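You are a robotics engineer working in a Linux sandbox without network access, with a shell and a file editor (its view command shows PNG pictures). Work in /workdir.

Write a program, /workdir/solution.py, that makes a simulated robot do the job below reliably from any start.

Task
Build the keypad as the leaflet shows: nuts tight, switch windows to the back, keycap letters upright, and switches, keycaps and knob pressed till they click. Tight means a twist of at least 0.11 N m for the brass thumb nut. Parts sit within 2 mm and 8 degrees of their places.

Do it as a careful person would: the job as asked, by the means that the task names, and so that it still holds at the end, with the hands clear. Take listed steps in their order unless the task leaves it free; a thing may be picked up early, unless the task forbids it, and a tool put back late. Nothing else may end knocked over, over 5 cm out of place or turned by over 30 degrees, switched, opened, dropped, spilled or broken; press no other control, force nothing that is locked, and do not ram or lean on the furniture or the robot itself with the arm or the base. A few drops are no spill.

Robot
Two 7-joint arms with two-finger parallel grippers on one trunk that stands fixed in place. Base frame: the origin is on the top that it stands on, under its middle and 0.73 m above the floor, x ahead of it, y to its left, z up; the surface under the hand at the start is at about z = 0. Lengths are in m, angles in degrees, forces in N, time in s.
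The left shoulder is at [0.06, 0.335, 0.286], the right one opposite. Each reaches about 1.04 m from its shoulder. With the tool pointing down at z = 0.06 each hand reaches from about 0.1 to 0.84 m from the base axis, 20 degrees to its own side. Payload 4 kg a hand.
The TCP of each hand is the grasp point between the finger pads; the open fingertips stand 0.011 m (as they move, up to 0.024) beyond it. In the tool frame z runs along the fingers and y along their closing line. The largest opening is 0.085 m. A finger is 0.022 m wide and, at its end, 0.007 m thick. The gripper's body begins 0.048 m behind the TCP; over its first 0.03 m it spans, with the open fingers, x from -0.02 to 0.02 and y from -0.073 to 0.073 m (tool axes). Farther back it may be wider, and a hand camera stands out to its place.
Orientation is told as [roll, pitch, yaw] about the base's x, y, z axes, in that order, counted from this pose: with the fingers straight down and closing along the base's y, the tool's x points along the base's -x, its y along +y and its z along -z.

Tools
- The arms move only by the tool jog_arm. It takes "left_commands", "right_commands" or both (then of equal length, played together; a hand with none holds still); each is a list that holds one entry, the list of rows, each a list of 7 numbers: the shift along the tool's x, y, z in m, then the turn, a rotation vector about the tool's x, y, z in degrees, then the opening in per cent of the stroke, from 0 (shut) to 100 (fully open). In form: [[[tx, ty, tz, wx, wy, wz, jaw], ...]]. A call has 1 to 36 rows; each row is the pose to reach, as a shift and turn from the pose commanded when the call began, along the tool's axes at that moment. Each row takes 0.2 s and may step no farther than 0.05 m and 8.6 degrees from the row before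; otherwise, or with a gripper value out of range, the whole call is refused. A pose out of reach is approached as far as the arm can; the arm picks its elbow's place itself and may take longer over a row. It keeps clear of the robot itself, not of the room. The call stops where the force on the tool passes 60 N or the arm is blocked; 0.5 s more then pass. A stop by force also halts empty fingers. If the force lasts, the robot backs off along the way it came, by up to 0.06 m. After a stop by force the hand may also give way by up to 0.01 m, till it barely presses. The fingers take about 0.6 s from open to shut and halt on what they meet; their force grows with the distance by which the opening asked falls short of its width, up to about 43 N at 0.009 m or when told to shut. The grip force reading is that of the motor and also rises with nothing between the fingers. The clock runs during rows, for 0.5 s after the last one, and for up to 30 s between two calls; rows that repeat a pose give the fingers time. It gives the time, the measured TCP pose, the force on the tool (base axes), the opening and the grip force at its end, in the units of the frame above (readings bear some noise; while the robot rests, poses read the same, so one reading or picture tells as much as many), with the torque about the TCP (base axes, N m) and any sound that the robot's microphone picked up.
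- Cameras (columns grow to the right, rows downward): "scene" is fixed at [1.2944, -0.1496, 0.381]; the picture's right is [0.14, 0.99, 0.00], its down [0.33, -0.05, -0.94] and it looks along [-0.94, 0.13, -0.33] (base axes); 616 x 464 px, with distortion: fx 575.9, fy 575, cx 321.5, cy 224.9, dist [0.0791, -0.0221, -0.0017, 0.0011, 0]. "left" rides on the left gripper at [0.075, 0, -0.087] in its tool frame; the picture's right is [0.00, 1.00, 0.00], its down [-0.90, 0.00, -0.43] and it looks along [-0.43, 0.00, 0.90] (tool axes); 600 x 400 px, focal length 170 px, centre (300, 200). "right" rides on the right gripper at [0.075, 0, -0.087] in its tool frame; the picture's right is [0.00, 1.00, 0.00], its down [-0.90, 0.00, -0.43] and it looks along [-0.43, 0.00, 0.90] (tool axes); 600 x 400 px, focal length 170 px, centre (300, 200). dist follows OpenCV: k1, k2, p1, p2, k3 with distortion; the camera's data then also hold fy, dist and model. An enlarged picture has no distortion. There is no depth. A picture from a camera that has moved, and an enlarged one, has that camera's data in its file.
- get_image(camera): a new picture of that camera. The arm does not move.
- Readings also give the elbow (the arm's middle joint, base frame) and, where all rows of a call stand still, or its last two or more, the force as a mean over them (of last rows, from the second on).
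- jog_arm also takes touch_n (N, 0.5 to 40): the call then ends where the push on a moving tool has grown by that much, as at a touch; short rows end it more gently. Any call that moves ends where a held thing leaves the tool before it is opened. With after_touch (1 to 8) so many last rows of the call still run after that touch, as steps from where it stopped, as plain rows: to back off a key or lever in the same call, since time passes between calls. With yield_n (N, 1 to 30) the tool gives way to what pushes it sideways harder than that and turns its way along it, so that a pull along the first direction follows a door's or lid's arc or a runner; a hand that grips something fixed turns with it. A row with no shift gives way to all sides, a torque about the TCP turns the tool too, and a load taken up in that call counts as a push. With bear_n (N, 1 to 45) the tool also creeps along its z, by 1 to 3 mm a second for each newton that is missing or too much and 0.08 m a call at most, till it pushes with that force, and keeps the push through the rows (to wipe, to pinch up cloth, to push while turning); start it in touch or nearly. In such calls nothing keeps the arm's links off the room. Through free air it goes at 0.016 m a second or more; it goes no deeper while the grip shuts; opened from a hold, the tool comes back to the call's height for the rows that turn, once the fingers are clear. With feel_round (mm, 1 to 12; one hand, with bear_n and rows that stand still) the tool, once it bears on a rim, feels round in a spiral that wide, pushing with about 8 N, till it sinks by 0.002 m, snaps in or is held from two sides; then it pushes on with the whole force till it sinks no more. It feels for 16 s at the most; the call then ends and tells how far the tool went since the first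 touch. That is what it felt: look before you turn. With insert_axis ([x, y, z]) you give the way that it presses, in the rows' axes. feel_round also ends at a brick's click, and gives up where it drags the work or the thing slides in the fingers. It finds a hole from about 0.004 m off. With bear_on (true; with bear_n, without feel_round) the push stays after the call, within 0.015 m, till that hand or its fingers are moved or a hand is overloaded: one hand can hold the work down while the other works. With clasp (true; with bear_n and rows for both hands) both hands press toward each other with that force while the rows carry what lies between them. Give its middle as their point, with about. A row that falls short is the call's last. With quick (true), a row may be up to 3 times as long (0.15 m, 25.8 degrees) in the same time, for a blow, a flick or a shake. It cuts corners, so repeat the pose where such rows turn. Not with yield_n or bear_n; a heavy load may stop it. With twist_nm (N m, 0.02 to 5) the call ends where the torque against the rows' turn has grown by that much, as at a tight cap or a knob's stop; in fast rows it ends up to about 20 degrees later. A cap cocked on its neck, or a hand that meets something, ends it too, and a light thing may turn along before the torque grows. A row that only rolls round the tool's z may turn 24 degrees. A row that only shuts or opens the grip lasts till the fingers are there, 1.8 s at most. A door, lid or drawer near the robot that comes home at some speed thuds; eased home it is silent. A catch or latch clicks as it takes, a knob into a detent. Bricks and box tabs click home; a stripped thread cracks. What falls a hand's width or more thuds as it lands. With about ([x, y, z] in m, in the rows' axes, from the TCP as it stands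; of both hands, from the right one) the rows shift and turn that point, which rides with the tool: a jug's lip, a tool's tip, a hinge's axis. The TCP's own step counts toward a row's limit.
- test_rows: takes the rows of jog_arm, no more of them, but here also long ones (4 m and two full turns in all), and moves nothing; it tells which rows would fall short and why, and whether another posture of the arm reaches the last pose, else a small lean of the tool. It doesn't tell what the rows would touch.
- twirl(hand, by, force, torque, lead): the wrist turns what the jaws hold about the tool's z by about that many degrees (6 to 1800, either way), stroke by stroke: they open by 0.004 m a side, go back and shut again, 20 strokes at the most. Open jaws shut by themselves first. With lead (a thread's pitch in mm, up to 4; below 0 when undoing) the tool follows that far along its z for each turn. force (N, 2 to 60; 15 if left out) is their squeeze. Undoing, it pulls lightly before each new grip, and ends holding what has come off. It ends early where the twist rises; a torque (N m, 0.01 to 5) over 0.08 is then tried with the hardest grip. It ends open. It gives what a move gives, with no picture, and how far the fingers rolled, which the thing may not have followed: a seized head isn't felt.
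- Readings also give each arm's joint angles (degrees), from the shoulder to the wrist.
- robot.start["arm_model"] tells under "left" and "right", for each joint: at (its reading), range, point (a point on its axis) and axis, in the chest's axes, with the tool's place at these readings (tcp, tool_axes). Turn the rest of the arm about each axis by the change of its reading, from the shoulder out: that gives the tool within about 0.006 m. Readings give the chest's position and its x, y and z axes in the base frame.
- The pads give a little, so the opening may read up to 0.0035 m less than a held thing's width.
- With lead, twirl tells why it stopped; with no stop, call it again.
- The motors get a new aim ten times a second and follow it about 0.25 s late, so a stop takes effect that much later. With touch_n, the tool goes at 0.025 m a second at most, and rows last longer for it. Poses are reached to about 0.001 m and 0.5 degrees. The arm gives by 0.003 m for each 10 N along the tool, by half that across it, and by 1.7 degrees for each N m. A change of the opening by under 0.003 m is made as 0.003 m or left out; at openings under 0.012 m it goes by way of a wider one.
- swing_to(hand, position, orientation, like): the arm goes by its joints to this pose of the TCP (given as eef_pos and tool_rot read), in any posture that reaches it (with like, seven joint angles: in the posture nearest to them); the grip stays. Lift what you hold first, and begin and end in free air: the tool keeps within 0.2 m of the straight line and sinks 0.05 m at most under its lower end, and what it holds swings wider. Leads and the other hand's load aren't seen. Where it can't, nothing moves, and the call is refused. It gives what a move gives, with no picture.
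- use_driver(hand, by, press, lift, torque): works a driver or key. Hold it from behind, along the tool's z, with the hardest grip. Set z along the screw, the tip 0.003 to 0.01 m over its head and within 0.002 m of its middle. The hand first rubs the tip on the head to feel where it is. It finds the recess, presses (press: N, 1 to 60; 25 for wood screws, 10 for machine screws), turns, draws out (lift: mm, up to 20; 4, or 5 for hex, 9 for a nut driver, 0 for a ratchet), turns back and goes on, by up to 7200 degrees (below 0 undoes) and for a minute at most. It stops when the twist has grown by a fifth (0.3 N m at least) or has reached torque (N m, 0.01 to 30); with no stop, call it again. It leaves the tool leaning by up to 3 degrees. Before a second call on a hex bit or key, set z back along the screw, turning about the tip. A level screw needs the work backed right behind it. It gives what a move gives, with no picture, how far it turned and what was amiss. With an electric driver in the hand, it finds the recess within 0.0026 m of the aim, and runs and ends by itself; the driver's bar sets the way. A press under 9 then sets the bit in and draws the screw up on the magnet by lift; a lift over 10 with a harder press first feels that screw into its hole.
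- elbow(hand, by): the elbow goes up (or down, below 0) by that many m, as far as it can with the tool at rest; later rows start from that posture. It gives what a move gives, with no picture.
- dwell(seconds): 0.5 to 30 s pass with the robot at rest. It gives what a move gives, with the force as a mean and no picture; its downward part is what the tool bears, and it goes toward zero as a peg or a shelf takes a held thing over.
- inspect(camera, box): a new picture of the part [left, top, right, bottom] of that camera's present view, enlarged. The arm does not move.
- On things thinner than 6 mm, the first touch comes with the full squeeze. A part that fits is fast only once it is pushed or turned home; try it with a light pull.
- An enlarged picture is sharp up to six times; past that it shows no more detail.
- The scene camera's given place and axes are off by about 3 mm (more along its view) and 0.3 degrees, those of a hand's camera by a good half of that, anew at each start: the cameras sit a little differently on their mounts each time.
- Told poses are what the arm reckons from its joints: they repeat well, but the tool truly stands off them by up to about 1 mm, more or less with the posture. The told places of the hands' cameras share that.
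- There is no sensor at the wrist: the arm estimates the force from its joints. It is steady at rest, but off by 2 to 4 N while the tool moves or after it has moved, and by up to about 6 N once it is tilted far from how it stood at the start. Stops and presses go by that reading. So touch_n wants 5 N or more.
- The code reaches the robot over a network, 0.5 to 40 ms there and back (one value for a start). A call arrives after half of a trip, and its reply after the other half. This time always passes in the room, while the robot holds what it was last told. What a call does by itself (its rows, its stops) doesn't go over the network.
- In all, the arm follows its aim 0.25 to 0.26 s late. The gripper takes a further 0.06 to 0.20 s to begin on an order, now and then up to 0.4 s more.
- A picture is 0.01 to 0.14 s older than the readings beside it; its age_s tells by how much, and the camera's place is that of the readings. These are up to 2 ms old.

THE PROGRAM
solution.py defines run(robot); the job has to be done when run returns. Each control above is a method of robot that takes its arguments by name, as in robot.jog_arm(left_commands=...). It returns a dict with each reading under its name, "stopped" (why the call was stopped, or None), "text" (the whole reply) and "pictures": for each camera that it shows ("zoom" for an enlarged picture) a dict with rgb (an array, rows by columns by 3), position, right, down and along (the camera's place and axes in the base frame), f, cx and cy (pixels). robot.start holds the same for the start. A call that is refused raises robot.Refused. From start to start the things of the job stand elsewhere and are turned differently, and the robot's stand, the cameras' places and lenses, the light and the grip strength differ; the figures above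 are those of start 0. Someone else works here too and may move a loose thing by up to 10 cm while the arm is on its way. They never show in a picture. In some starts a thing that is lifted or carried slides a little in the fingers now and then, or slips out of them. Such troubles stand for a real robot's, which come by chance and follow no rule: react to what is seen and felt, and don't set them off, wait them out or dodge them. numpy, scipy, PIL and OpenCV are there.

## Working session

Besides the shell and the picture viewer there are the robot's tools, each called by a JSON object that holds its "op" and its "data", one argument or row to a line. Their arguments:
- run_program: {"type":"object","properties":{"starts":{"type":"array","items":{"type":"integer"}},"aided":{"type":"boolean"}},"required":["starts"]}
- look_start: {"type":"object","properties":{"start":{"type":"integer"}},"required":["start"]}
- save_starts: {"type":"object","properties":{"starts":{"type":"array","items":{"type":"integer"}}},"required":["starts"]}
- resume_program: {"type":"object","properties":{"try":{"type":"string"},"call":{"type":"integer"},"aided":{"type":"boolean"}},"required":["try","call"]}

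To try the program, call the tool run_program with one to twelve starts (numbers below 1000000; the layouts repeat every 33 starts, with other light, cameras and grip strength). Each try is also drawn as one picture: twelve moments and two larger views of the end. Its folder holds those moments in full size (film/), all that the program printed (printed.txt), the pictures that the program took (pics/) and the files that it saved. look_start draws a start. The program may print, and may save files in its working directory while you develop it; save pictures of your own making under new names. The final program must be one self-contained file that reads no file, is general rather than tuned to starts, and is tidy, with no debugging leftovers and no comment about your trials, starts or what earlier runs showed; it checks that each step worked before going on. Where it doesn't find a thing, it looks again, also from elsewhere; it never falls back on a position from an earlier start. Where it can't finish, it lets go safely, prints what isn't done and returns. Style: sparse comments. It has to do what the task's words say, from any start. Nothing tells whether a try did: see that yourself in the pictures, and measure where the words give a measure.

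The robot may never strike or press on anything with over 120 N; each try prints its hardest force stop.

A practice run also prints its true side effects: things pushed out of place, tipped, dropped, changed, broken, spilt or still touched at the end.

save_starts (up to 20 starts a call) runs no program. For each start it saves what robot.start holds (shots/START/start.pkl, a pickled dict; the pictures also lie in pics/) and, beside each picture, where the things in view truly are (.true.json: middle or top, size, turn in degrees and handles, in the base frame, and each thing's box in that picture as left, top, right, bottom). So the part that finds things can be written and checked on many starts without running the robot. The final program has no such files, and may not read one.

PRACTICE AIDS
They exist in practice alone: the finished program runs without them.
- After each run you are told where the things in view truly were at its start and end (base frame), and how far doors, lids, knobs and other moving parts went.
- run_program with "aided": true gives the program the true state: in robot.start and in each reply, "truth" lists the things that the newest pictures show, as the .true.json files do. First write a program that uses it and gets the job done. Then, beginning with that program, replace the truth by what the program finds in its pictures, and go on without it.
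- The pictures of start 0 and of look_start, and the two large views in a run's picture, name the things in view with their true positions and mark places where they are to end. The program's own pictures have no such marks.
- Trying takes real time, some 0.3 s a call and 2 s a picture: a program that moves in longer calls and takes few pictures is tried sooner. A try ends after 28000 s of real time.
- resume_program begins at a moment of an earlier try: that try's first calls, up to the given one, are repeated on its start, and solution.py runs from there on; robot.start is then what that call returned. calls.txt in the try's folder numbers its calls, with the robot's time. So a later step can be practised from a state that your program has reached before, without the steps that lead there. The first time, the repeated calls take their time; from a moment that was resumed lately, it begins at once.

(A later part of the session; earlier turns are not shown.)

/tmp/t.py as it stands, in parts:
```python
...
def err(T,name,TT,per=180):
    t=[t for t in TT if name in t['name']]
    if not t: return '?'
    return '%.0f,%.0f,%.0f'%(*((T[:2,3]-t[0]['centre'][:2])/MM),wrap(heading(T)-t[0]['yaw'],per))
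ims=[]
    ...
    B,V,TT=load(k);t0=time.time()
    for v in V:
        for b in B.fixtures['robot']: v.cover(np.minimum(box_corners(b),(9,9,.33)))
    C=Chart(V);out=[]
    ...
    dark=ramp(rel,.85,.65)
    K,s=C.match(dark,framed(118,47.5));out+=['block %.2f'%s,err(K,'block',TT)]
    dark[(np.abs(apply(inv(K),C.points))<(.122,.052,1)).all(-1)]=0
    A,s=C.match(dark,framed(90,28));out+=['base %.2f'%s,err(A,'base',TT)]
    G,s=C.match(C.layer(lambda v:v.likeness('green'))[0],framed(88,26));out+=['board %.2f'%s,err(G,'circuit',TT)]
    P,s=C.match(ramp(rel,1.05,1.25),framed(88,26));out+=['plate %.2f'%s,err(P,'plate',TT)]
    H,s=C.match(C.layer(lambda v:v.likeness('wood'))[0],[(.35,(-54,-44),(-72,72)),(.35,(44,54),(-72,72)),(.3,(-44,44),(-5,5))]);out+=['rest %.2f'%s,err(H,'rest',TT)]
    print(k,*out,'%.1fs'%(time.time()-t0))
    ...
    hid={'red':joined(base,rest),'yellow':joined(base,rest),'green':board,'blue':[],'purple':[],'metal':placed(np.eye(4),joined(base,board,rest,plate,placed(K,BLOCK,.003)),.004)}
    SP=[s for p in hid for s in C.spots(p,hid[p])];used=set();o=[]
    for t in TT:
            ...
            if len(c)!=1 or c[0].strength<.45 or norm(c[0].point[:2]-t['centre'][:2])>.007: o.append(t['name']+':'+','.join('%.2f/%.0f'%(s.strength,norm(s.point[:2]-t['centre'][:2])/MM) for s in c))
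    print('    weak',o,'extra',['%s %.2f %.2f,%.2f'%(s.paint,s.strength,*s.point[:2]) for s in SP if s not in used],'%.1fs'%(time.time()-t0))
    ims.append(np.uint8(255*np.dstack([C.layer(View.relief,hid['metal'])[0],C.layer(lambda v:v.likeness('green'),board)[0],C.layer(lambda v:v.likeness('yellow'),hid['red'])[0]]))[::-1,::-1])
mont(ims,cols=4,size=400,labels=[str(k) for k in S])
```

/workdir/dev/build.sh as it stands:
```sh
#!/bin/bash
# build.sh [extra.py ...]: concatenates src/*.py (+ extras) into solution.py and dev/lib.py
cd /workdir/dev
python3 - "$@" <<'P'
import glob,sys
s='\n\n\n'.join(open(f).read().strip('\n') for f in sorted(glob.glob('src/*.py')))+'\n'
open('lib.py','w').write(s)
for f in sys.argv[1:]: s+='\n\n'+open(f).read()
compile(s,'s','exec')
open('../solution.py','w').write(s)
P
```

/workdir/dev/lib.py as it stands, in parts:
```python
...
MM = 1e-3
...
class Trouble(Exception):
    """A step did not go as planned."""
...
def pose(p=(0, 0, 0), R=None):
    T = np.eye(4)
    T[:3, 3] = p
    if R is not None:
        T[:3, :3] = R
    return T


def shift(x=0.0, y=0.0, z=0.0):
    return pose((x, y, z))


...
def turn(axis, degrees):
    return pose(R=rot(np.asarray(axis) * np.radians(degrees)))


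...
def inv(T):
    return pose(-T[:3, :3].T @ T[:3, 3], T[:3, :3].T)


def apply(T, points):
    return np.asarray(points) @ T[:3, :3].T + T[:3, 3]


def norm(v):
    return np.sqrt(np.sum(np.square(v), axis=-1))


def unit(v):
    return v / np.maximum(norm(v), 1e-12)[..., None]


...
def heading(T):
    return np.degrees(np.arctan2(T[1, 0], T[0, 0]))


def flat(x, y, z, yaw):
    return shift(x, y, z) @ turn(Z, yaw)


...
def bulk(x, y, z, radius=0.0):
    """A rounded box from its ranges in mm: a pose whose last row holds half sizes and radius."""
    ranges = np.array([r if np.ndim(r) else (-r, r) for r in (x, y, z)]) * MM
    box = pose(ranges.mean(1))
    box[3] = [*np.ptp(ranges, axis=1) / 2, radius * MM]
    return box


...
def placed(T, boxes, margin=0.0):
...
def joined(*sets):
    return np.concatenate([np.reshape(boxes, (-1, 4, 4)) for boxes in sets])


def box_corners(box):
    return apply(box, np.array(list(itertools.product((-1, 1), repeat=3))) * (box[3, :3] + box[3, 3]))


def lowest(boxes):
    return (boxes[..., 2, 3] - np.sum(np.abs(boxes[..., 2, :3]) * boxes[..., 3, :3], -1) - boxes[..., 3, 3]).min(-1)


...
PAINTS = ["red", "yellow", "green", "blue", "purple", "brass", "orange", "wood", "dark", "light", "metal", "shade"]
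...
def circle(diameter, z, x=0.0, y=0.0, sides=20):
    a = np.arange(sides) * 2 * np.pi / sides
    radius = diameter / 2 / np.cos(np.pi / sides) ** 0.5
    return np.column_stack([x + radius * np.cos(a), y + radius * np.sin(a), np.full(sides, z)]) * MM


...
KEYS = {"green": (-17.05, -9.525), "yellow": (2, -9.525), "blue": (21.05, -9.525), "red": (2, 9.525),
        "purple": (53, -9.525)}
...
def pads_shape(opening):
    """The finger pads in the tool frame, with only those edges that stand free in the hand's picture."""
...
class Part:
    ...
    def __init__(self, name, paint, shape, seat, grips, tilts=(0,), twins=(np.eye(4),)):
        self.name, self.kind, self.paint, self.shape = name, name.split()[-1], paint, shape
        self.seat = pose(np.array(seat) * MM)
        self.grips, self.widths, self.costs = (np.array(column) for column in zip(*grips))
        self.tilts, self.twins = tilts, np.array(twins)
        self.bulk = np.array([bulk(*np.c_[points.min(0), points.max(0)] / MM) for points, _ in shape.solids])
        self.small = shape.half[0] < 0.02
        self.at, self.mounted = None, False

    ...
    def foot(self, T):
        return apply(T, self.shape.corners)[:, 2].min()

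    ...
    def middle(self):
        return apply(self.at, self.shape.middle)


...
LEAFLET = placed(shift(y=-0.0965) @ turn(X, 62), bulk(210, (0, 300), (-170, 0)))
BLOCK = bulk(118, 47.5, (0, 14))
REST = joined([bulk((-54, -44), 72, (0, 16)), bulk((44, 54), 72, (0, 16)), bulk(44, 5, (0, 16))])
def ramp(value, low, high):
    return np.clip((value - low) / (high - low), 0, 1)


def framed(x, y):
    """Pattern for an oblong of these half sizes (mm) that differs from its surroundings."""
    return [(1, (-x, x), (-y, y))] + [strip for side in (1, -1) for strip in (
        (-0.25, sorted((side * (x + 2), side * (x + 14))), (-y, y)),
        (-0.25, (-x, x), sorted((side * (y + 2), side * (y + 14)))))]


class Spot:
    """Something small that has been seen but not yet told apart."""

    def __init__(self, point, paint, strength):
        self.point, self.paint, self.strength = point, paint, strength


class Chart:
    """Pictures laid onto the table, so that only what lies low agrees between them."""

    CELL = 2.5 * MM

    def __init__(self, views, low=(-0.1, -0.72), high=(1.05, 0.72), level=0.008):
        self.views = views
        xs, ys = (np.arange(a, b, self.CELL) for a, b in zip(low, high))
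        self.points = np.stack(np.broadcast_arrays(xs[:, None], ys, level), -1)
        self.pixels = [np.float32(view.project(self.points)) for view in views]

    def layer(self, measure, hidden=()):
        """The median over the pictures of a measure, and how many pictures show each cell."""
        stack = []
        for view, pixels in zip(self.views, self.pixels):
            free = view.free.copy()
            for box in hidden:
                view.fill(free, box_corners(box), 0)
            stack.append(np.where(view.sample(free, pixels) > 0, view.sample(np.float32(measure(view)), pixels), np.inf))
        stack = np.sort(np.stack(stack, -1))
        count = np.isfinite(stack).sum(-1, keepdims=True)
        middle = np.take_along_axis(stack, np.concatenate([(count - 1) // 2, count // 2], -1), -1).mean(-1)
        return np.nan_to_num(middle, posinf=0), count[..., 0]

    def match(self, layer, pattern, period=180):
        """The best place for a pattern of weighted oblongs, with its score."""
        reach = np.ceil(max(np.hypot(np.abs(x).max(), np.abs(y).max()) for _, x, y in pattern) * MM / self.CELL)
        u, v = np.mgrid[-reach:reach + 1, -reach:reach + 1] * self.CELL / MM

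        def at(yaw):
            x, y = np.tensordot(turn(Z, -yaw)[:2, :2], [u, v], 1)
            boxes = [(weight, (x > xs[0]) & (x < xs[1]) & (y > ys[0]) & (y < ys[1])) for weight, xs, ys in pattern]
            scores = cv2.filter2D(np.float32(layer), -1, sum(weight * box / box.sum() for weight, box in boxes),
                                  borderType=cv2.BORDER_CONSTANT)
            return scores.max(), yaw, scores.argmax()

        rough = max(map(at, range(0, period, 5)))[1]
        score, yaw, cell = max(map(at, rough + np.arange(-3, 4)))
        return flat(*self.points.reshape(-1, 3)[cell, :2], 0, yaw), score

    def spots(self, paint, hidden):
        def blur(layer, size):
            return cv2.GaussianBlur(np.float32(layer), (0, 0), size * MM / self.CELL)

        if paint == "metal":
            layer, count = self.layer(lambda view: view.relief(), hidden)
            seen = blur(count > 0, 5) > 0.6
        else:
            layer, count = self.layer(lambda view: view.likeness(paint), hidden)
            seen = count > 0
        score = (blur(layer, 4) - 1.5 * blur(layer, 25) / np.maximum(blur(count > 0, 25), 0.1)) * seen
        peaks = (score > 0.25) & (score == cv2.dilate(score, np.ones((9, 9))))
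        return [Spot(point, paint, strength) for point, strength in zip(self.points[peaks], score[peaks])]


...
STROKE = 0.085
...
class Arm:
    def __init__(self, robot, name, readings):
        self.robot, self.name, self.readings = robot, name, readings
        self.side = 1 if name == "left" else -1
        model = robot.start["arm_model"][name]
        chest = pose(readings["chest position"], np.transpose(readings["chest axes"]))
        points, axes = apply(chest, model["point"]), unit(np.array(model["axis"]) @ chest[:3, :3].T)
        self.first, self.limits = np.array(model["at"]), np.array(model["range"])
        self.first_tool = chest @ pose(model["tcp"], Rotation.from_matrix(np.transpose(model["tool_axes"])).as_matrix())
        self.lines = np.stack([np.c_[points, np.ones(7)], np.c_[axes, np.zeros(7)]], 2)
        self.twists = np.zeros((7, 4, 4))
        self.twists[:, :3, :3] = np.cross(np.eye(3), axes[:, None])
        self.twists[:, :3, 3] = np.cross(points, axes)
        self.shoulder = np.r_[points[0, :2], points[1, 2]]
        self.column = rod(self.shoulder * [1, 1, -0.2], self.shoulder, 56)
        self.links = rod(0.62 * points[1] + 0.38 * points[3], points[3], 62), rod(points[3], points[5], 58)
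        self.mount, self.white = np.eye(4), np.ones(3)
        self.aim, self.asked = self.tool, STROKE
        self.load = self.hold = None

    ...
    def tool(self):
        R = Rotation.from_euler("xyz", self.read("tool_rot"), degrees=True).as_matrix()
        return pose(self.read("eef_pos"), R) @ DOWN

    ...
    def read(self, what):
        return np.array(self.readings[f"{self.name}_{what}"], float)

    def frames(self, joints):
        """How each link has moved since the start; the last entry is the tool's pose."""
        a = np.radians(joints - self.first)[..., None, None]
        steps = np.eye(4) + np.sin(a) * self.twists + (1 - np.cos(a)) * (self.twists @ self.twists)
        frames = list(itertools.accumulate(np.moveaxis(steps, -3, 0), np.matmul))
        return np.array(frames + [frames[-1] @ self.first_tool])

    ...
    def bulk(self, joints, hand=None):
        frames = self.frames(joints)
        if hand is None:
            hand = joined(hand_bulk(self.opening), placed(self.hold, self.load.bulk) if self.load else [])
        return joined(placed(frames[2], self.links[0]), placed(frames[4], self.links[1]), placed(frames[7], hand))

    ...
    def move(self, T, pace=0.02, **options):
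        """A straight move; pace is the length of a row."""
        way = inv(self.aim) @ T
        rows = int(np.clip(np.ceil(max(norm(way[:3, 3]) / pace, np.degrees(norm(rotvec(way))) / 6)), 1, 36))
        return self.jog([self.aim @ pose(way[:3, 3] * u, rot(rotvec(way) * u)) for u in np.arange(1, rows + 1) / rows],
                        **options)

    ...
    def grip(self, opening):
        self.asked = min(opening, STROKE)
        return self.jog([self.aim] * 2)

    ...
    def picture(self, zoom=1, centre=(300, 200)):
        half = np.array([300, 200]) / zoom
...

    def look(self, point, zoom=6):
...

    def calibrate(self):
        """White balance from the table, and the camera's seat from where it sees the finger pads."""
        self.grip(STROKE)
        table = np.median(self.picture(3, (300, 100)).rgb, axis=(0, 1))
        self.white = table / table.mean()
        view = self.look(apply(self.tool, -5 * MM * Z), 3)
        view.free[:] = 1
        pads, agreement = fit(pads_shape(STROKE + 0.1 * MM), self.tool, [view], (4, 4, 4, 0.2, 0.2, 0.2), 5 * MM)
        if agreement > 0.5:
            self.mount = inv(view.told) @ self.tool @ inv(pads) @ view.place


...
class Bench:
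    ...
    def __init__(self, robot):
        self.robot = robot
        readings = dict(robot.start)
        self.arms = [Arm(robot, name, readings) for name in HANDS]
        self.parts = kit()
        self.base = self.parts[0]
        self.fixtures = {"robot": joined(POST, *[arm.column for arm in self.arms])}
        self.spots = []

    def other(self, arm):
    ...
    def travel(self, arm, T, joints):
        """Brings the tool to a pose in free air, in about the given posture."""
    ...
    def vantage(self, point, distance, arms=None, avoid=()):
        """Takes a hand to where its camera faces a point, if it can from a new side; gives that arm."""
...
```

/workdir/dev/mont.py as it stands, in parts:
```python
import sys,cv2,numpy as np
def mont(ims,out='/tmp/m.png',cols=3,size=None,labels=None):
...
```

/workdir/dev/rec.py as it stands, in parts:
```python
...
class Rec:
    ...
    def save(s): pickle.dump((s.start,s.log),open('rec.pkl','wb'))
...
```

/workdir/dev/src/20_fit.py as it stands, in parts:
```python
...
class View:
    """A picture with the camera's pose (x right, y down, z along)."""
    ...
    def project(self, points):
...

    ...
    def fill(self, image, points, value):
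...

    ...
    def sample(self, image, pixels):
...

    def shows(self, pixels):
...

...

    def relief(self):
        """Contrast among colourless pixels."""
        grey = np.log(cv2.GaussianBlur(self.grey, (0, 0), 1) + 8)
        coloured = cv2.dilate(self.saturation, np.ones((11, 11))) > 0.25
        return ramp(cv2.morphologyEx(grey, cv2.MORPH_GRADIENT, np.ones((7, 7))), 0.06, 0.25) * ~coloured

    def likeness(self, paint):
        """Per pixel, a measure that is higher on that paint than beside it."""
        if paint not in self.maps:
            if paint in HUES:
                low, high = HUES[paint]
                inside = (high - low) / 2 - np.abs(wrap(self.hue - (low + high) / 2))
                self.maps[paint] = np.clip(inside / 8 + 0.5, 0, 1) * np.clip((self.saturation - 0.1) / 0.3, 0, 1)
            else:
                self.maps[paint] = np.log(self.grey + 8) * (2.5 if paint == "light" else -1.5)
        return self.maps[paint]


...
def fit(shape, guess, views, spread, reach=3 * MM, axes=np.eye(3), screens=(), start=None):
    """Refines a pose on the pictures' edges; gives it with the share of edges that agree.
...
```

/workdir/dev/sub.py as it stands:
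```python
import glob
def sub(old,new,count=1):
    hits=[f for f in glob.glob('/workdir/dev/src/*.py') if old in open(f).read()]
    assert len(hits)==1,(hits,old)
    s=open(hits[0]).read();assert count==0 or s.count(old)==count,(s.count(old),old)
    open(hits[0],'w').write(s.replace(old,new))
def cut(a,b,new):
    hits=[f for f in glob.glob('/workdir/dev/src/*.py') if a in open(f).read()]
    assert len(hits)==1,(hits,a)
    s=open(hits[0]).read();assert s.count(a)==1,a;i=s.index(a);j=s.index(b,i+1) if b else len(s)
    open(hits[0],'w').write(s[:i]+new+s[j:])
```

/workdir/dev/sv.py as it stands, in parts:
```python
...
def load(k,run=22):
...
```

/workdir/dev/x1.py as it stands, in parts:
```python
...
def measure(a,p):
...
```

View /tmp/m.png

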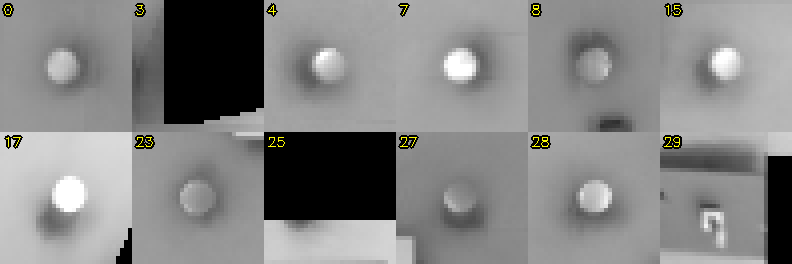

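```bash
cd /workdir/dev && python3 - <<'E'
from sub import *
cut("    def relief(self):","    def likeness(self, paint):","")
cut("def box_corners(box):","def lowest(boxes):",'''def hull(box):
    ways = np.array(list(itertools.product((-1, 0, 1), repeat=3)))
    return apply(box, (ways[ways.all(1), None] * box[3, :3] + unit(ways) * box[3, 3]).reshape(-1, 3))


''')
cut("class Chart:",None,'''class Chart:
    """Pictures laid onto the table, so that only what lies low agrees between them."""

    CELL = 2.5 * MM

    def __init__(self, views, level, area):
        xs, ys = (np.arange(low, high, self.CELL) for low, high in zip(*area))
        self.points = np.stack(np.broadcast_arrays(xs[:, None], ys, level), -1)
        self.views = [(view, np.float32(view.project(self.points))) for view in views]

    def layer(self, measure, hidden=(), rank=0.5):
        """A measure's median over the pictures (with rank 0, the middle of its extremes); nan where unseen."""
        stack = []
        for view, pixels in self.views:
            free = view.free.copy()
            for box in hidden:
                view.fill(free, np.clip(hull(box), (-9, -9, 0), (9, 9, view.place[2, 3] - 0.05)), 0)
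            stack.append(np.where(view.sample(free, pixels), view.sample(np.float32(measure(view)), pixels), np.nan))
        stack = np.sort(np.stack(stack, -1))
        last = np.isfinite(stack).sum(-1) - 1
        low = np.int32(last * rank)
        return np.take_along_axis(stack, np.stack([low, last - low], -1), -1).mean(-1)

    def match(self, layer, pattern, yaws=range(0, 180, 5)):
        """The best place for a pattern of weighted oblongs, with its score."""
        reach = np.ceil(max(np.hypot(np.abs(x).max(), np.abs(y).max()) for _, x, y in pattern) * MM / self.CELL)
        grid = np.mgrid[-reach:reach + 1, -reach:reach + 1] * self.CELL / MM
        layer = np.float32(np.nan_to_num(layer))

        def at(yaw):
            x, y = np.tensordot(turn(Z, -yaw)[:2, :2], grid, 1)
            boxes = [(weight, (x > xs[0]) & (x < xs[1]) & (y > ys[0]) & (y < ys[1])) for weight, xs, ys in pattern]
            scores = cv2.filter2D(layer, -1, sum(weight * box / box.sum() for weight, box in boxes),
                                  borderType=cv2.BORDER_CONSTANT)
            return scores.max(), yaw, scores.argmax()

        rough = max(map(at, yaws))[1]
        score, yaw, cell = max(map(at, rough + np.arange(-3, 4)))
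        return flat(*self.points.reshape(-1, 3)[cell, :2], 0, yaw), score

    def spots(self, paint, hidden):
        def blur(layer, size):
            return cv2.GaussianBlur(np.float32(np.nan_to_num(layer)), (0, 0), size * MM / self.CELL)

        if paint == "metal":
            grey = np.log(self.layer(lambda view: view.grey, hidden) + 8)
            cells = np.indices(grey.shape)[::-1].transpose(1, 2, 0)
            inner, outer = ([cv2.remap(grey, np.float32(cells + way[:2] / self.CELL), None, cv2.INTER_LINEAR)
                             for way in circle(size, 0, sides=12)] for size in (15, 27))
            steps = np.sort(ramp(np.nan_to_num(np.subtract(inner, outer)), 0, 0.15), 0)
            plain = blur(self.layer(lambda view: view.saturation), 6) < 0.15
            score = blur(steps[2:8].mean(0), 1) * plain
        else:
            layer = self.layer(lambda view: view.likeness(paint), hidden)
            score = blur(layer, 4) - 1.5 * blur(layer, 25) / np.maximum(blur(np.isfinite(layer), 25), 0.1)
        peaks = (score > 0.3) & (score == cv2.dilate(score, np.ones((9, 9))))
        spots = [Spot(point, paint, strength) for point, strength in zip(self.points[peaks], score[peaks])]
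        return sorted(spots, key=lambda spot: -spot.strength)[:6]
''')
E
bash build.sh; python3 - <<'E'
s=open('/tmp/t.py').read()
a=s.index("    for v in V:\n        for b in B.fix");b=s.index("    K,s=C.match(dark")
s=s[:a]+'''    area=np.array([(-.1,-.72),(1.05,.72)]);H0=placed(np.eye(4),B.fixtures['robot'],-.005)
    C=Chart(V,.006,area);out=[]
    L,s=C.match(C.layer(View.paper,H0,0),[(1,(-205,205),(-91,-82)),(-1,(-205,205),(-112,-97)),(.3,(170,205),(-91,-78)),(.3,(-205,-170),(-91,-78)),(-.3,(220,260),(-95,-78)),(-.3,(-260,-220),(-95,-78))],range(-220,41,5))
    out+=['leaf %.2f'%s,err(L,'leaflet',TT,360)]
    W=turn(Z,90*round(heading(L)/90));W=W@shift(y=max(W[:3,1]@L[:3,3]+.12,.425))
    H0=joined(H0,placed(L,LEAFLET,.003))
    c=apply(W,[(-9,-.78,0),(9,0,0)])[:,:2];area=np.clip(area,c.min(0),c.max(0));C=Chart(V,.012,area)
    grey=C.layer(lambda v:v.grey,H0);rel=grey/cv2.medianBlur(np.uint8(np.nan_to_num(np.clip(grey,0,255),nan=128)),121)
    dark=ramp(rel,.85,.65)*(C.layer(lambda v:v.saturation)<.3)
'''+s[b:]
s=s.replace("v.likeness('green'))[0]","v.likeness('green'),H0)").replace("v.likeness('wood'))[0]","v.likeness('wood'),H0)").replace("C.spots(p,hid[p])","C.spots(p,joined(H0,hid[p]))").replace(",.004)}",",0)}")
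s=s[:s.index("    ims.append")].replace("for s in SP if s not in used]","for s in SP if s not in used][:7]")
open('/tmp/t.py','w').write(s)
E
python3 - < /tmp/t.py
```

```text
0 leaf 1.40 ? block 0.63 ? base 0.75 1,-1,0 board 0.88 6,0,1 plate 0.82 -1,-3,0 rest 0.66 ? 1.9s
    weak ['red keycap:0.77/10'] extra ['metal 0.45 0.13,-0.34', 'metal 0.36 0.77,-0.06', 'metal 0.34 0.15,-0.34', 'metal 0.34 0.68,-0.06', 'metal 0.33 0.82,-0.06'] 2.5s
3 leaf 1.35 ? block 0.73 ? base 0.55 22,84,35 board 0.83 6,4,2 plate 0.80 -1,2,0 rest 0.58 ? 2.2s
    weak ['green keycap:0.70/8', 'volume knob:'] extra ['yellow 0.41 0.71,0.72', 'yellow 0.36 0.49,0.72', 'metal 0.49 0.31,-0.70', 'metal 0.48 0.51,0.70', 'metal 0.48 0.28,-0.70', 'metal 0.46 -0.05,0.05', 'metal 0.45 0.72,0.70'] 2.8s
4 leaf 1.28 ? block 0.71 ? base 0.76 5,-0,-1 board 0.89 1,0,1 plate 0.80 -2,3,0 rest 0.68 ? 2.6s
    weak ['red keycap:0.70/9', 'green keycap:0.70/10', 'purple keycap:0.68/9'] extra ['yellow 0.55 0.48,-0.72', 'yellow 0.55 0.27,-0.72', 'metal 0.63 0.68,0.70', 'metal 0.55 0.68,-0.70', 'metal 0.50 0.29,0.70', 'metal 0.49 0.31,0.70', 'metal 0.49 0.51,0.70'] 3.3s
7 leaf 1.49 -3,-5,1 block 0.65 ? base 0.69 -2,4,2 board 0.82 1,1,0 plate 0.85 -3,-0,0 rest 0.70 ? 2.3s
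    weak ['red keycap:0.69/9', 'green keycap:0.60/7'] extra ['metal 0.43 0.12,-0.35', 'metal 0.39 0.28,0.02', 'metal 0.38 -0.10,0.04', 'metal 0.35 0.71,-0.35', 'metal 0.32 0.58,0.02'] 2.9s
8 leaf 1.35 6,4,0 block 0.81 ? base 0.74 -2,-1,1 board 0.86 -6,-0,1 plate 0.80 10,2,0 rest 0.76 ? 2.3s
    weak ['green keycap:0.69/9'] extra ['metal 0.45 0.12,0.35', 'metal 0.40 -0.09,-0.04'] 2.8s
15 leaf 1.12 251,734,3 block 0.80 ? base 0.78 1,-2,0 board 0.33 38,-42,-1 plate 0.79 -2,1,0 rest 0.68 0,-1,1 2.5s
    weak ['brass thumb nut:', 'yellow keycap:', 'purple keycap:'] extra ['yellow 0.48 0.47,-0.12', 'yellow 0.44 0.62,0.59', 'yellow 0.43 0.55,0.59', 'yellow 0.42 0.67,0.59', 'green 0.38 0.57,-0.34', 'green 0.37 0.64,-0.30', 'metal 1.00 0.91,-0.19'] 3.2s
17 leaf 1.31 ? block 0.68 ? base 0.76 1,-1,-1 board 0.84 -1,-7,0 plate 0.80 -0,5,0 rest 0.65 ? 2.8s
    weak ['blue keycap:0.65/9'] extra ['metal 0.61 -0.06,0.05', 'metal 0.53 0.70,-0.65', 'metal 0.44 0.51,-0.65', 'metal 0.44 0.48,-0.65', 'metal 0.43 -0.06,-0.05'] 3.4s
23 leaf 1.25 ? block 0.43 ? base 0.52 -762,242,16 board 0.87 4,1,-1 plate 0.83 -2,-0,1 rest 0.71 ? 2.1s
    weak ['brass thumb nut:', 'yellow key switch:', 'red key switch:', 'green key switch:', 'purple key switch:', 'yellow keycap:', 'red keycap:', 'green keycap:', 'blue keycap:', 'purple keycap:'] extra ['yellow 0.57 0.43,0.28', 'metal 0.53 0.21,0.30', 'metal 0.46 0.42,0.25', 'metal 0.45 0.42,0.05', 'metal 0.42 0.42,0.23', 'metal 0.37 0.42,-0.37'] 2.6s
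25 leaf 1.30 -3,11,0 block 0.77 ? base 0.76 3,-6,-2 board 0.89 2,-11,0 plate 0.74 -1,9,-1 rest 0.74 ? 2.6s
    weak ['green keycap:0.70/8', 'volume knob:'] extra ['metal 0.64 0.71,-0.41', 'metal 0.56 -0.06,-0.05', 'metal 0.54 -0.06,0.05', 'metal 0.35 0.68,0.07', 'metal 0.31 0.08,-0.41', 'metal 0.30 0.64,0.07'] 3.3s
27 leaf 1.36 ? block 0.74 ? base 0.69 -0,5,1 board 0.82 -4,4,2 plate 0.78 -5,1,0 rest 0.62 ? 2.3s
    weak ['yellow keycap:0.80/10', 'green keycap:0.69/9', 'purple keycap:0.76/10'] extra ['metal 0.61 0.17,0.00', 'metal 0.49 -0.10,0.04', 'metal 0.46 0.12,-0.35', 'metal 0.39 0.14,0.02', 'metal 0.35 0.15,0.13'] 2.8s
28 leaf 1.24 ? block 0.66 ? base 0.80 3,-3,0 board 0.79 2,-0,4 plate 0.80 1,7,0 rest 0.63 ? 2.7s
    weak ['green keycap:0.69/9'] extra ['yellow 0.35 0.25,-0.63', 'yellow 0.35 0.10,-0.63', 'metal 0.61 0.31,-0.61', 'metal 0.60 -0.07,0.04', 'metal 0.59 -0.07,-0.04', 'metal 0.52 0.70,-0.60', 'metal 0.49 0.51,-0.60'] 3.3s
29 leaf 1.39 8,2,0 block 0.76 ? base 0.81 -3,-0,1 board 0.80 -3,-0,-5 plate 0.77 8,4,-1 rest 0.73 ? 2.3s
    weak ['blue keycap:0.62/9', 'volume knob:'] extra ['metal 0.45 0.12,0.35', 'metal 0.33 -0.10,0.04'] 2.9s
```

```bash
cd /workdir/dev && cat > /tmp/t2.py <<'E'
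from sv import *
ims=[]
B,V,TT=load(3)
H0=placed(np.eye(4),B.fixtures['robot'],-.005)
C=Chart(V,.012,np.array([(-.1,-.1),(.3,.4)]))
for l in (C.layer(lambda v:v.grey,H0)*1.3,C.layer(lambda v:v.saturation,H0)*500):
    ims.append(cv2.resize(np.uint8(np.clip(np.nan_to_num(l),0,255))[::-1,::-1],None,fx=2,fy=2))
for v in (V[2],V[3],V[10],V[11]):
    if not v.shows(v.project(np.array([[.1,.13,0]]))): continue
    im=np.uint8(np.clip(v.rgb[...,::-1]*1.3,0,255)).copy()
    for b in H0: cv2.polylines(im,[cv2.convexHull(np.int32(v.project(np.clip(hull(b),(-9,-9,0),(9,9,.39)))))],True,(0,255,255))
    ims.append(im)
mont(ims,cols=3)
E
rm -f /tmp/m.png; python3 - < /tmp/t2.py
```

```text
(no output)
```

View /tmp/m.png

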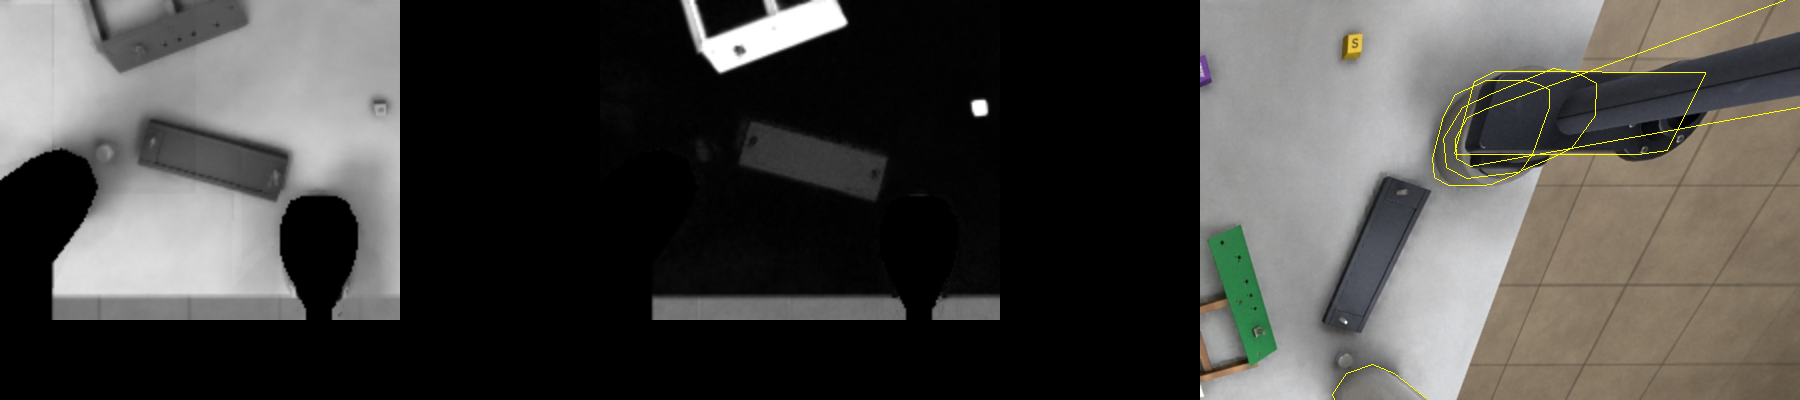

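```bash
cd /workdir/dev && python3 - <<'E'
from sub import *
cut("def framed(x, y):","class Spot:",'''def framed(x, y):
    """Pattern for an oblong of these half sizes (mm) that stands out along all its sides."""
    pattern = [(0.4, (-x, x), (-y, y))]
    for side, (weight, near, far) in itertools.product((1, -1), ((0.15, -8, -1), (-0.25, 2, 9))):
        pattern += [(weight, sorted((side * (x + near), side * (x + far))), (-y, y)),
                    (weight, (-x, x), sorted((side * (y + near), side * (y + far))))]
    return pattern


''')
cut("    def layer(self, measure","    def match(self",'''    def stack(self, measure, hidden=()):
        """A measure in each picture, sorted; nan where a picture doesn't show the cell."""
        stack = []
        for view, pixels in self.views:
            free = view.free.copy()
            for box in hidden:
                view.fill(free, np.clip(hull(box), (-9, -9, 0), (9, 9, view.place[2, 3] - 0.05)), 0)
            stack.append(np.where(view.sample(free, pixels), view.sample(np.float32(measure(view)), pixels), np.nan))
        return np.sort(np.stack(stack, -1))

    def layer(self, measure, hidden=()):
        stack = self.stack(measure, hidden)
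        count = np.isfinite(stack).sum(-1)
        return np.take_along_axis(stack, np.stack([(count - 1) // 2, count // 2], -1), -1).mean(-1)

    def leaflet(self, hidden):
        """Its foot is a straight edge of paper, behind which the pictures disagree."""
        paper, grey = self.stack(View.paper, hidden), self.stack(lambda view: view.grey + 8, hidden)
        layer = (paper[..., 0] + np.fmax.reduce(paper, -1) + ramp(np.fmax.reduce(grey, -1) / grey[..., 0], 1.25, 1.6)) / 2
        pattern = [(1, (-205, 205), (-91, -82)), (-1, (-205, 205), (-112, -97)),
                   (1, (-190, 190), (-80, 60)), (-1, (-205, 205), (-200, -112))]
        for side in (1, -1):
            pattern += [(0.3, sorted((side * 170, side * 205)), (-91, -78)), (-0.3, sorted((side * 220, side * 260)), (-95, -78))]
        return self.match(layer, pattern, range(-210, 31, 5))

    def table(self, hidden):
        """The area, cut back to the grey top."""
        saturation = self.layer(lambda view: view.saturation, hidden)
        area = []
        for axis, (line, inside) in enumerate(((self.points[:, 0, 0], 0.25), (self.points[0, :, 1], 0))):
            beyond = np.sum(saturation > 0.15, 1 - axis) > np.maximum(0.75 * np.isfinite(saturation).sum(1 - axis), 100)
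            beyond[[0, -1]] = True
            area.append((line[beyond & (line < inside)].max() + 0.01, line[beyond & (line > inside)].min() - 0.01))
        return np.transpose(area)

''')
cut("            inner, outer = (","            plain =",'''            inner, outer, far = (np.array([cv2.remap(grey, np.float32(cells + way[:2] / self.CELL), None, cv2.INTER_LINEAR)
                                           for way in circle(size, 0, sides=12)]) for size in (16, 26, 36))
            steps = np.sort(ramp(np.nan_to_num(inner - outer - np.fmax(outer - far, 0)), 0, 0.15), 0)
''')
E
bash build.sh; python3 - <<'E'
s=open('/tmp/t.py').read()
a=s.index("    L,s=");b=s.index("    out+=['leaf")
s=s[:a]+"    L,s=C.leaflet(H0)\n"+s[b:]
s=s.replace("C=Chart(V,.012,area)","area=Chart(V,0,area).table(H0);C=Chart(V,.013,area);C2=Chart(V,.008,area);out+=[area.T.ravel()]").replace("ramp(rel,.85,.65)","ramp(rel,1,.35)").replace("C.spots(p,","(C if p=='metal' else C2).spots(p,").replace("-.005)","-.002)")
open('/tmp/t.py','w').write(s)
E
python3 - < /tmp/t.py
```

```text
0 leaf 2.37 ? [-0.09  1.04 -0.33  0.42] block 0.44 ? base 0.54 1,-1,0 board 0.74 11,3,1 plate 0.92 -1,-3,0 rest 0.65 ? 2.6s
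    weak ['red keycap:0.78/8'] extra ['metal 0.34 1.03,-0.33'] 3.4s
3 leaf 2.40 ? [-0.05  0.71 -0.71  0.71] block 0.49 ? base 0.40 5,-3,1 board 0.73 6,2,1 plate 0.87 -1,2,0 rest 0.58 ? 3.4s
    weak [] extra ['metal 0.47 0.71,-0.70', 'metal 0.34 0.71,0.70', 'metal 0.32 0.31,-0.71', 'metal 0.31 0.51,-0.71', 'metal 0.31 0.49,-0.70'] 4.0s
4 leaf 2.35 ? [-0.09  0.67 -0.71  0.71] block 0.46 ? base 0.47 5,-3,0 board 0.81 1,0,1 plate 0.87 -2,3,0 rest 0.68 ? 3.2s
    weak ['green keycap:0.72/8'] extra ['metal 0.48 0.66,-0.70', 'metal 0.43 0.29,-0.70', 'metal 0.35 0.31,-0.70', 'metal 0.34 0.08,-0.70', 'metal 0.34 0.67,0.70'] 3.8s
7 leaf 2.47 -0,-5,1 [-0.09  1.04 -0.35  0.41] block 0.48 ? base 0.49 1,4,-1 board 0.74 1,1,0 plate 0.94 -3,-0,0 rest 0.69 ? 2.7s
    weak [] extra [] 3.2s
8 leaf 2.33 4,2,0 [-0.09  1.04 -0.42  0.34] block 0.52 ? base 0.36 -2,-1,1 board 0.74 -6,-0,0 plate 0.89 8,2,0 rest 0.76 ? 2.5s
    weak [] extra [] 3.1s
15 leaf 2.15 -2,-1,0 [-0.09  0.66 -0.71  0.56] block 0.54 ? base 0.54 1,-2,0 board 0.65 5,-5,-1 plate 0.90 -2,1,0 rest 0.68 0,-1,1 2.7s
    weak ['purple keycap:0.76/7'] extra ['metal 0.47 0.65,0.55', 'metal 0.39 0.54,0.55', 'metal 0.33 0.51,0.55', 'metal 0.31 0.22,0.55', 'metal 0.31 0.29,0.55'] 3.4s
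17 leaf 2.20 ? [-0.06  0.7  -0.67  0.71] block 0.45 ? base 0.45 1,-1,-1 board 0.78 -1,-7,1 plate 0.86 -0,5,0 rest 0.65 ? 2.8s
    weak [] extra ['yellow 0.39 0.47,-0.67', 'yellow 0.36 0.50,-0.67', 'metal 0.44 0.69,-0.65', 'metal 0.40 0.51,-0.65', 'metal 0.36 0.29,-0.65', 'metal 0.35 0.70,-0.17', 'metal 0.33 0.70,0.70'] 3.5s
23 leaf 2.18 ? [-0.09  0.42 -0.38  0.71] block 0.26 ? base 0.22 -497,305,20 board 0.79 4,1,-1 plate 0.92 -2,-0,1 rest 0.70 ? 2.1s
    weak ['brass thumb nut:', 'yellow key switch:', 'red key switch:', 'green key switch:', 'purple key switch:', 'yellow keycap:', 'red keycap:', 'green keycap:', 'blue keycap:', 'purple keycap:'] extra ['green 0.31 0.42,0.29', 'metal 0.41 0.41,0.22', 'metal 0.35 0.41,0.07', 'metal 0.34 0.41,-0.37', 'metal 0.32 0.41,0.25'] 2.6s
25 leaf 2.21 -3,3,1 [-0.05  0.71 -0.41  0.71] block 0.49 ? base 0.39 3,-4,1 board 0.87 2,-14,0 plate 0.85 -1,7,-1 rest 0.74 ? 2.9s
    weak ['volume knob:'] extra ['metal 0.34 0.70,-0.40', 'metal 0.34 -0.05,0.05', 'metal 0.34 -0.05,-0.06', 'metal 0.30 0.68,0.07'] 3.5s
27 leaf 2.42 ? [-0.09  1.04 -0.35  0.41] block 0.51 ? base 0.46 -0,5,1 board 0.79 -4,4,2 plate 0.87 -2,1,0 rest 0.62 ? 2.5s
    weak ['purple keycap:0.78/7'] extra [] 3.1s
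28 leaf 2.18 ? [-0.06  0.7  -0.61  0.71] block 0.43 ? base 0.48 3,-3,0 board 0.75 2,-3,4 plate 0.88 1,7,0 rest 0.63 ? 3.2s
    weak [] extra ['yellow 0.31 0.41,-0.61', 'metal 0.48 0.32,-0.61', 'metal 0.47 0.69,-0.60', 'metal 0.46 0.47,-0.61', 'metal 0.46 0.51,-0.60', 'metal 0.35 0.69,0.70'] 3.9s
29 leaf 2.41 3,2,0 [-0.09  1.04 -0.41  0.34] block 0.50 ? base 0.49 -3,-0,1 board 0.78 -3,-0,-5 plate 0.84 8,4,-1 rest 0.73 ? 2.4s
    weak ['volume knob:'] extra [] 3.0s
```

```bash
cd /workdir/dev && cat > /tmp/t2.py <<'E'
from sv import *
E=[];D=[]
for k in S:
    B,V,TT=load(k);p=B.parts[2]
    t=[t for t in TT if 'plate' in t['name']][0];T0=flat(*t['centre'][:2],.016,t['yaw'])
    for arm in (0,1):
        e=[]
        for v in V[arm*8:arm*8+8]:
            if not v.shows(v.project(apply(T0,p.shape.corners))).mean()>.4 or norm((v.place-T0)[:2,3])>.35: continue
            T,ag=fit(p.shape,T0,[v],(5,5,.01,.01,.01,.3),6*MM)
            if ag>.8: e.append((T-T0)[:3,3]@v.tool[:3,:3]/MM)
        if e: E.append(np.mean(e,0))
E=np.array(E);print(len(E),E.mean(0),E.std(0))
E
python3 - < /tmp/t2.py
```

```text
17 [ 0.37 -0.22 -0.  ] [0.92 0.6  0.  ]
```

```bash
cd /workdir/dev && python3 - <<'E'
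from sub import *
sub("""        return self.match(layer, pattern, range(-210, 31, 5))
""","""        eyes = np.array([view.place[:3, 3] for view, _ in self.views])
        return self.match(layer, pattern, range(-210, 31, 5), lambda back: self.points @ back + WALL > max(eyes @ back))
""")
sub("    def match(self, layer, pattern, yaws=range(0, 180, 5)):","    def match(self, layer, pattern, yaws=range(0, 180, 5), allowed=lambda back: True):")
sub("""                                  borderType=cv2.BORDER_CONSTANT)
""","""                                  borderType=cv2.BORDER_CONSTANT) * allowed(turn(Z, yaw)[:3, 1])
""")
sub("BLOCK = bulk(","WALL = 0.12\nBLOCK = bulk(")
sub("score = blur(steps[2:8].mean(0), 1) * plain","score = np.pad((blur(steps[2:8].mean(0), 1) * plain)[8:-8, 8:-8], 8)")
cut("    def calibrate(self):",None,'''    def balance(self, point):
        """Takes the table around a point for a middle grey."""
        self.white = self.white * np.median(self.look(point, 3.5).rgb, axis=(0, 1)) / 128

    def calibrate(self):
        """Finds the camera's seat from where it sees the open finger pads."""
        view = self.look(apply(self.tool, -5 * MM * Z), 3)
        view.free[:], view.place = 1, view.told
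        pads, agreement = fit(pads_shape(STROKE + 0.1 * MM), self.tool, [view], (4, 4, 4, 0.2, 0.2, 0.2), 6 * MM)
        self.mounts.append((agreement, inv(view.told) @ self.tool @ inv(pads) @ view.told))
        best = max(agreement for agreement, _ in self.mounts)
        good = np.array([mount for agreement, mount in self.mounts if agreement > best - 0.1])
        self.mount = pose(np.median(good[:, :3, 3], 0), Rotation.from_matrix(good[:, :3, :3]).mean().as_matrix())
''')
sub("self.mount, self.white = np.eye(4), np.ones(3)","self.mount, self.mounts, self.white = np.eye(4), [], np.ones(3)")
sub("        self.spots = []\n","        self.area = np.array([(-0.1, -0.72), (1.05, 0.72)])\n        self.spots = []\n")
E
cat > src/45_survey.py <<'E'
# ---------------------------------------------------------------- finding things

STATIONS = [((34, 0, 0, 95, 0, 85, 146), (45, 45)), ((22.5, 18, 0, 75, 0, 87, 67.5), (90,))]


class Finder(Bench):
    def survey(self):
        """Looks the table over from high up."""
        arms, views = sorted(self.arms, key=lambda arm: arm.side * arm.tool[1, 3]), []
        first = "leaflet" not in self.fixtures
        for arm in arms if first else ():
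            arm.move(shift(z=0.36 - arm.aim[2, 3]) @ arm.aim, 0.03)
        for joints, rolls in STATIONS:
            for arm in arms:
                self.travel(arm, arm.frames(np.array(joints))[7], np.array(joints))
                arm.grip(STROKE)
            for arm, roll in itertools.product(arms, (0, *rolls)):
                if roll:
                    arm.roll(-arm.side * roll)
                if not arm.mounts:
                    arm.balance((0.25, 0, 0))
                if first:
                    arm.calibrate()
                views += [arm.picture(2, (column, 105)) for column in (150, 450)]
        if first:
            self.find_room(views)
        self.read_chart(views, self.area)

    def find_room(self, views):
        leaflet, score = Chart(views, 0.006, self.area).leaflet(self.fixtures["robot"])
        if score < 1.2:
            raise Trouble("the leaflet is not to be seen")
        wall = turn(Z, 90 * round(heading(leaflet) / 90))
        wall = wall @ shift(y=max(wall[:3, 1] @ leaflet[:3, 3] + WALL, self.arms[0].shoulder[1] + 0.09))
        self.fixtures.update(leaflet=placed(leaflet, LEAFLET, 3 * MM), wall=placed(wall, bulk(3000, (0, 500), (0, 2000))))
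        before = np.sort(apply(wall, [(-9, -9, 0), (9, 0, 0)])[:, :2], 0)
        self.area = Chart(views, 0, np.clip(self.area, *before)).table(self.tall())

    def tall(self):
        return joined(placed(np.eye(4), self.fixtures["robot"], -2 * MM), self.fixtures["leaflet"])

    def read_chart(self, views, area):
        """Places the large things that are not yet known, and lists anew the small ones in the area."""
        chart, tall = Chart(views, 0.013, area), self.tall()
        grey = chart.layer(lambda view: view.grey, tall)
        shade = grey / (cv2.medianBlur(np.uint8(np.nan_to_num(np.clip(grey, 0, 255), nan=128)), 121) + 1.0)
        dark = ramp(shade, 1, 0.35) * (chart.layer(lambda view: view.saturation) < 0.3)
        if "block" not in self.fixtures:
            block, score = chart.match(dark, framed(118, 47.5))
            self.fixtures["block"] = placed(block, BLOCK if score > 0.3 else [])
            bars = [(1 / 3, *(np.c_[box[:2, 3] - box[3, :2], box[:2, 3] + box[3, :2]] / MM)) for box in REST]
            rest, score = chart.match(chart.layer(lambda view: view.likeness("wood"), tall), bars)
            self.fixtures["rest"] = placed(rest, REST if score > 0.35 else [])
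        dark[covered(chart.points, self.fixtures["block"], 4 * MM)] = 0
        layers = dark, chart.layer(lambda view: view.likeness("green"), tall), ramp(shade, 1.05, 1.25)
        for part, layer, least in zip(self.parts, layers, (0.22, 0.4, 0.4)):
            if part.at is None:
                T, score = chart.match(layer, framed(*part.shape.half[:2] / MM))
                if score > least:
                    part.at, part.sure = self.put_down(part, T), False
        self.spots = [spot for spot in self.spots if not np.all((spot.point[:2] > area[0]) & (spot.point[:2] < area[1]))]
        low = Chart(views, 0.008, area)
        for paint in (*KEYS, "metal"):
            alike = {"red": ["dark"], "yellow": ["dark", "brass"], "metal": PAINTS}.get(paint, []) + [paint]
            hidden = [placed(part.at, part.bulk) for part in self.parts if part.at is not None and part.paint in alike]
            hidden = joined(tall, placed(np.eye(4), joined(self.fixtures["rest"] if "dark" in alike else [], *hidden), 3 * MM))
            self.spots += (chart if paint == "metal" else low).spots(paint, hidden)

    def put_down(self, part, T):
        """The pose moved up or down onto whatever is under the part's middle."""
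        reach = part.shape.half[0] / 2 if part.kind == "plate" else 0
        under = joined(self.fixtures["block"], self.fixtures["rest"],
                       *[placed(p.at, p.bulk[0]) for p in self.parts[:3] if p.at is not None and part.small])
        tops = [box[2, 3] + box[3, 2] for box in under if covered(apply(T, part.shape.middle), [box], reach)]
        return shift(z=max(tops, default=0) - part.foot(T)) @ T
E
python3 - <<'E'
from sub import *
sub("def lowest(boxes):",'''def covered(points, boxes, margin=0.0):
    """Which points lie over or under one of the boxes."""
    return np.any([np.all(np.abs(apply(inv(box), points))[..., :2] < box[3, :2] + margin, -1) for box in boxes], 0)


def lowest(boxes):''')
sub("self.at, self.mounted = None, False","self.at, self.sure, self.mounted = None, False, False")
E
cat > /tmp/x.py <<'E'
def run(robot):
    B=Finder(Rec(robot));tags=[]
    try:
        B.survey();print(len(B.spots),[p.at is not None for p in B.parts[:3]])
        todo=[(p.middle,p.name) for p in B.parts[:3] if p.at is not None]+[(s.point,s.paint) for s in B.spots]
        while todo:
            todo.sort(key=lambda t:min(norm(t[0]-a.tool[:3,3]) for a in B.arms));pt,name=todo.pop(0)
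            try:
                big=name in('base','board','plate');a=B.vantage(pt,.24 if big else .18)
                a.look(pt,2.5 if big else 6);tags.append((B.robot.n-1,name,pt,a.mount,a.white,a.tool,a.opening))
            except Trouble as e: print(name,pt,e)
    except Exception: traceback.print_exc()
    B.robot.save();pickle.dump((tags,B.fixtures,[p.at for p in B.parts]),open('tags.pkl','wb'))
E
bash build.sh rec.py /tmp/x.py; cat > /tmp/t2.py <<'E'
from sv import *
for k in (23,15):
    B,V,TT=load(k);B.__class__=Finder;B.find_room(V);B.read_chart(V,B.area);print(B.area.T.ravel(),len(B.spots),[p.at[:3,3] for p in B.parts[:3]])
E
python3 - < /tmp/t2.py
```

```text
[-0.09  1.04 -0.38  0.42] 13 [array([ 0.77, -0.19, -0.  ]), array([ 0.22, -0.08,  0.  ]), array([0.27, 0.1 , 0.02])]
[-0.09  0.66 -0.71  0.56] 14 [array([ 0.29, -0.11, -0.  ]), array([0.13, 0.16, 0.  ]), array([0.34, 0.09, 0.02])]
```

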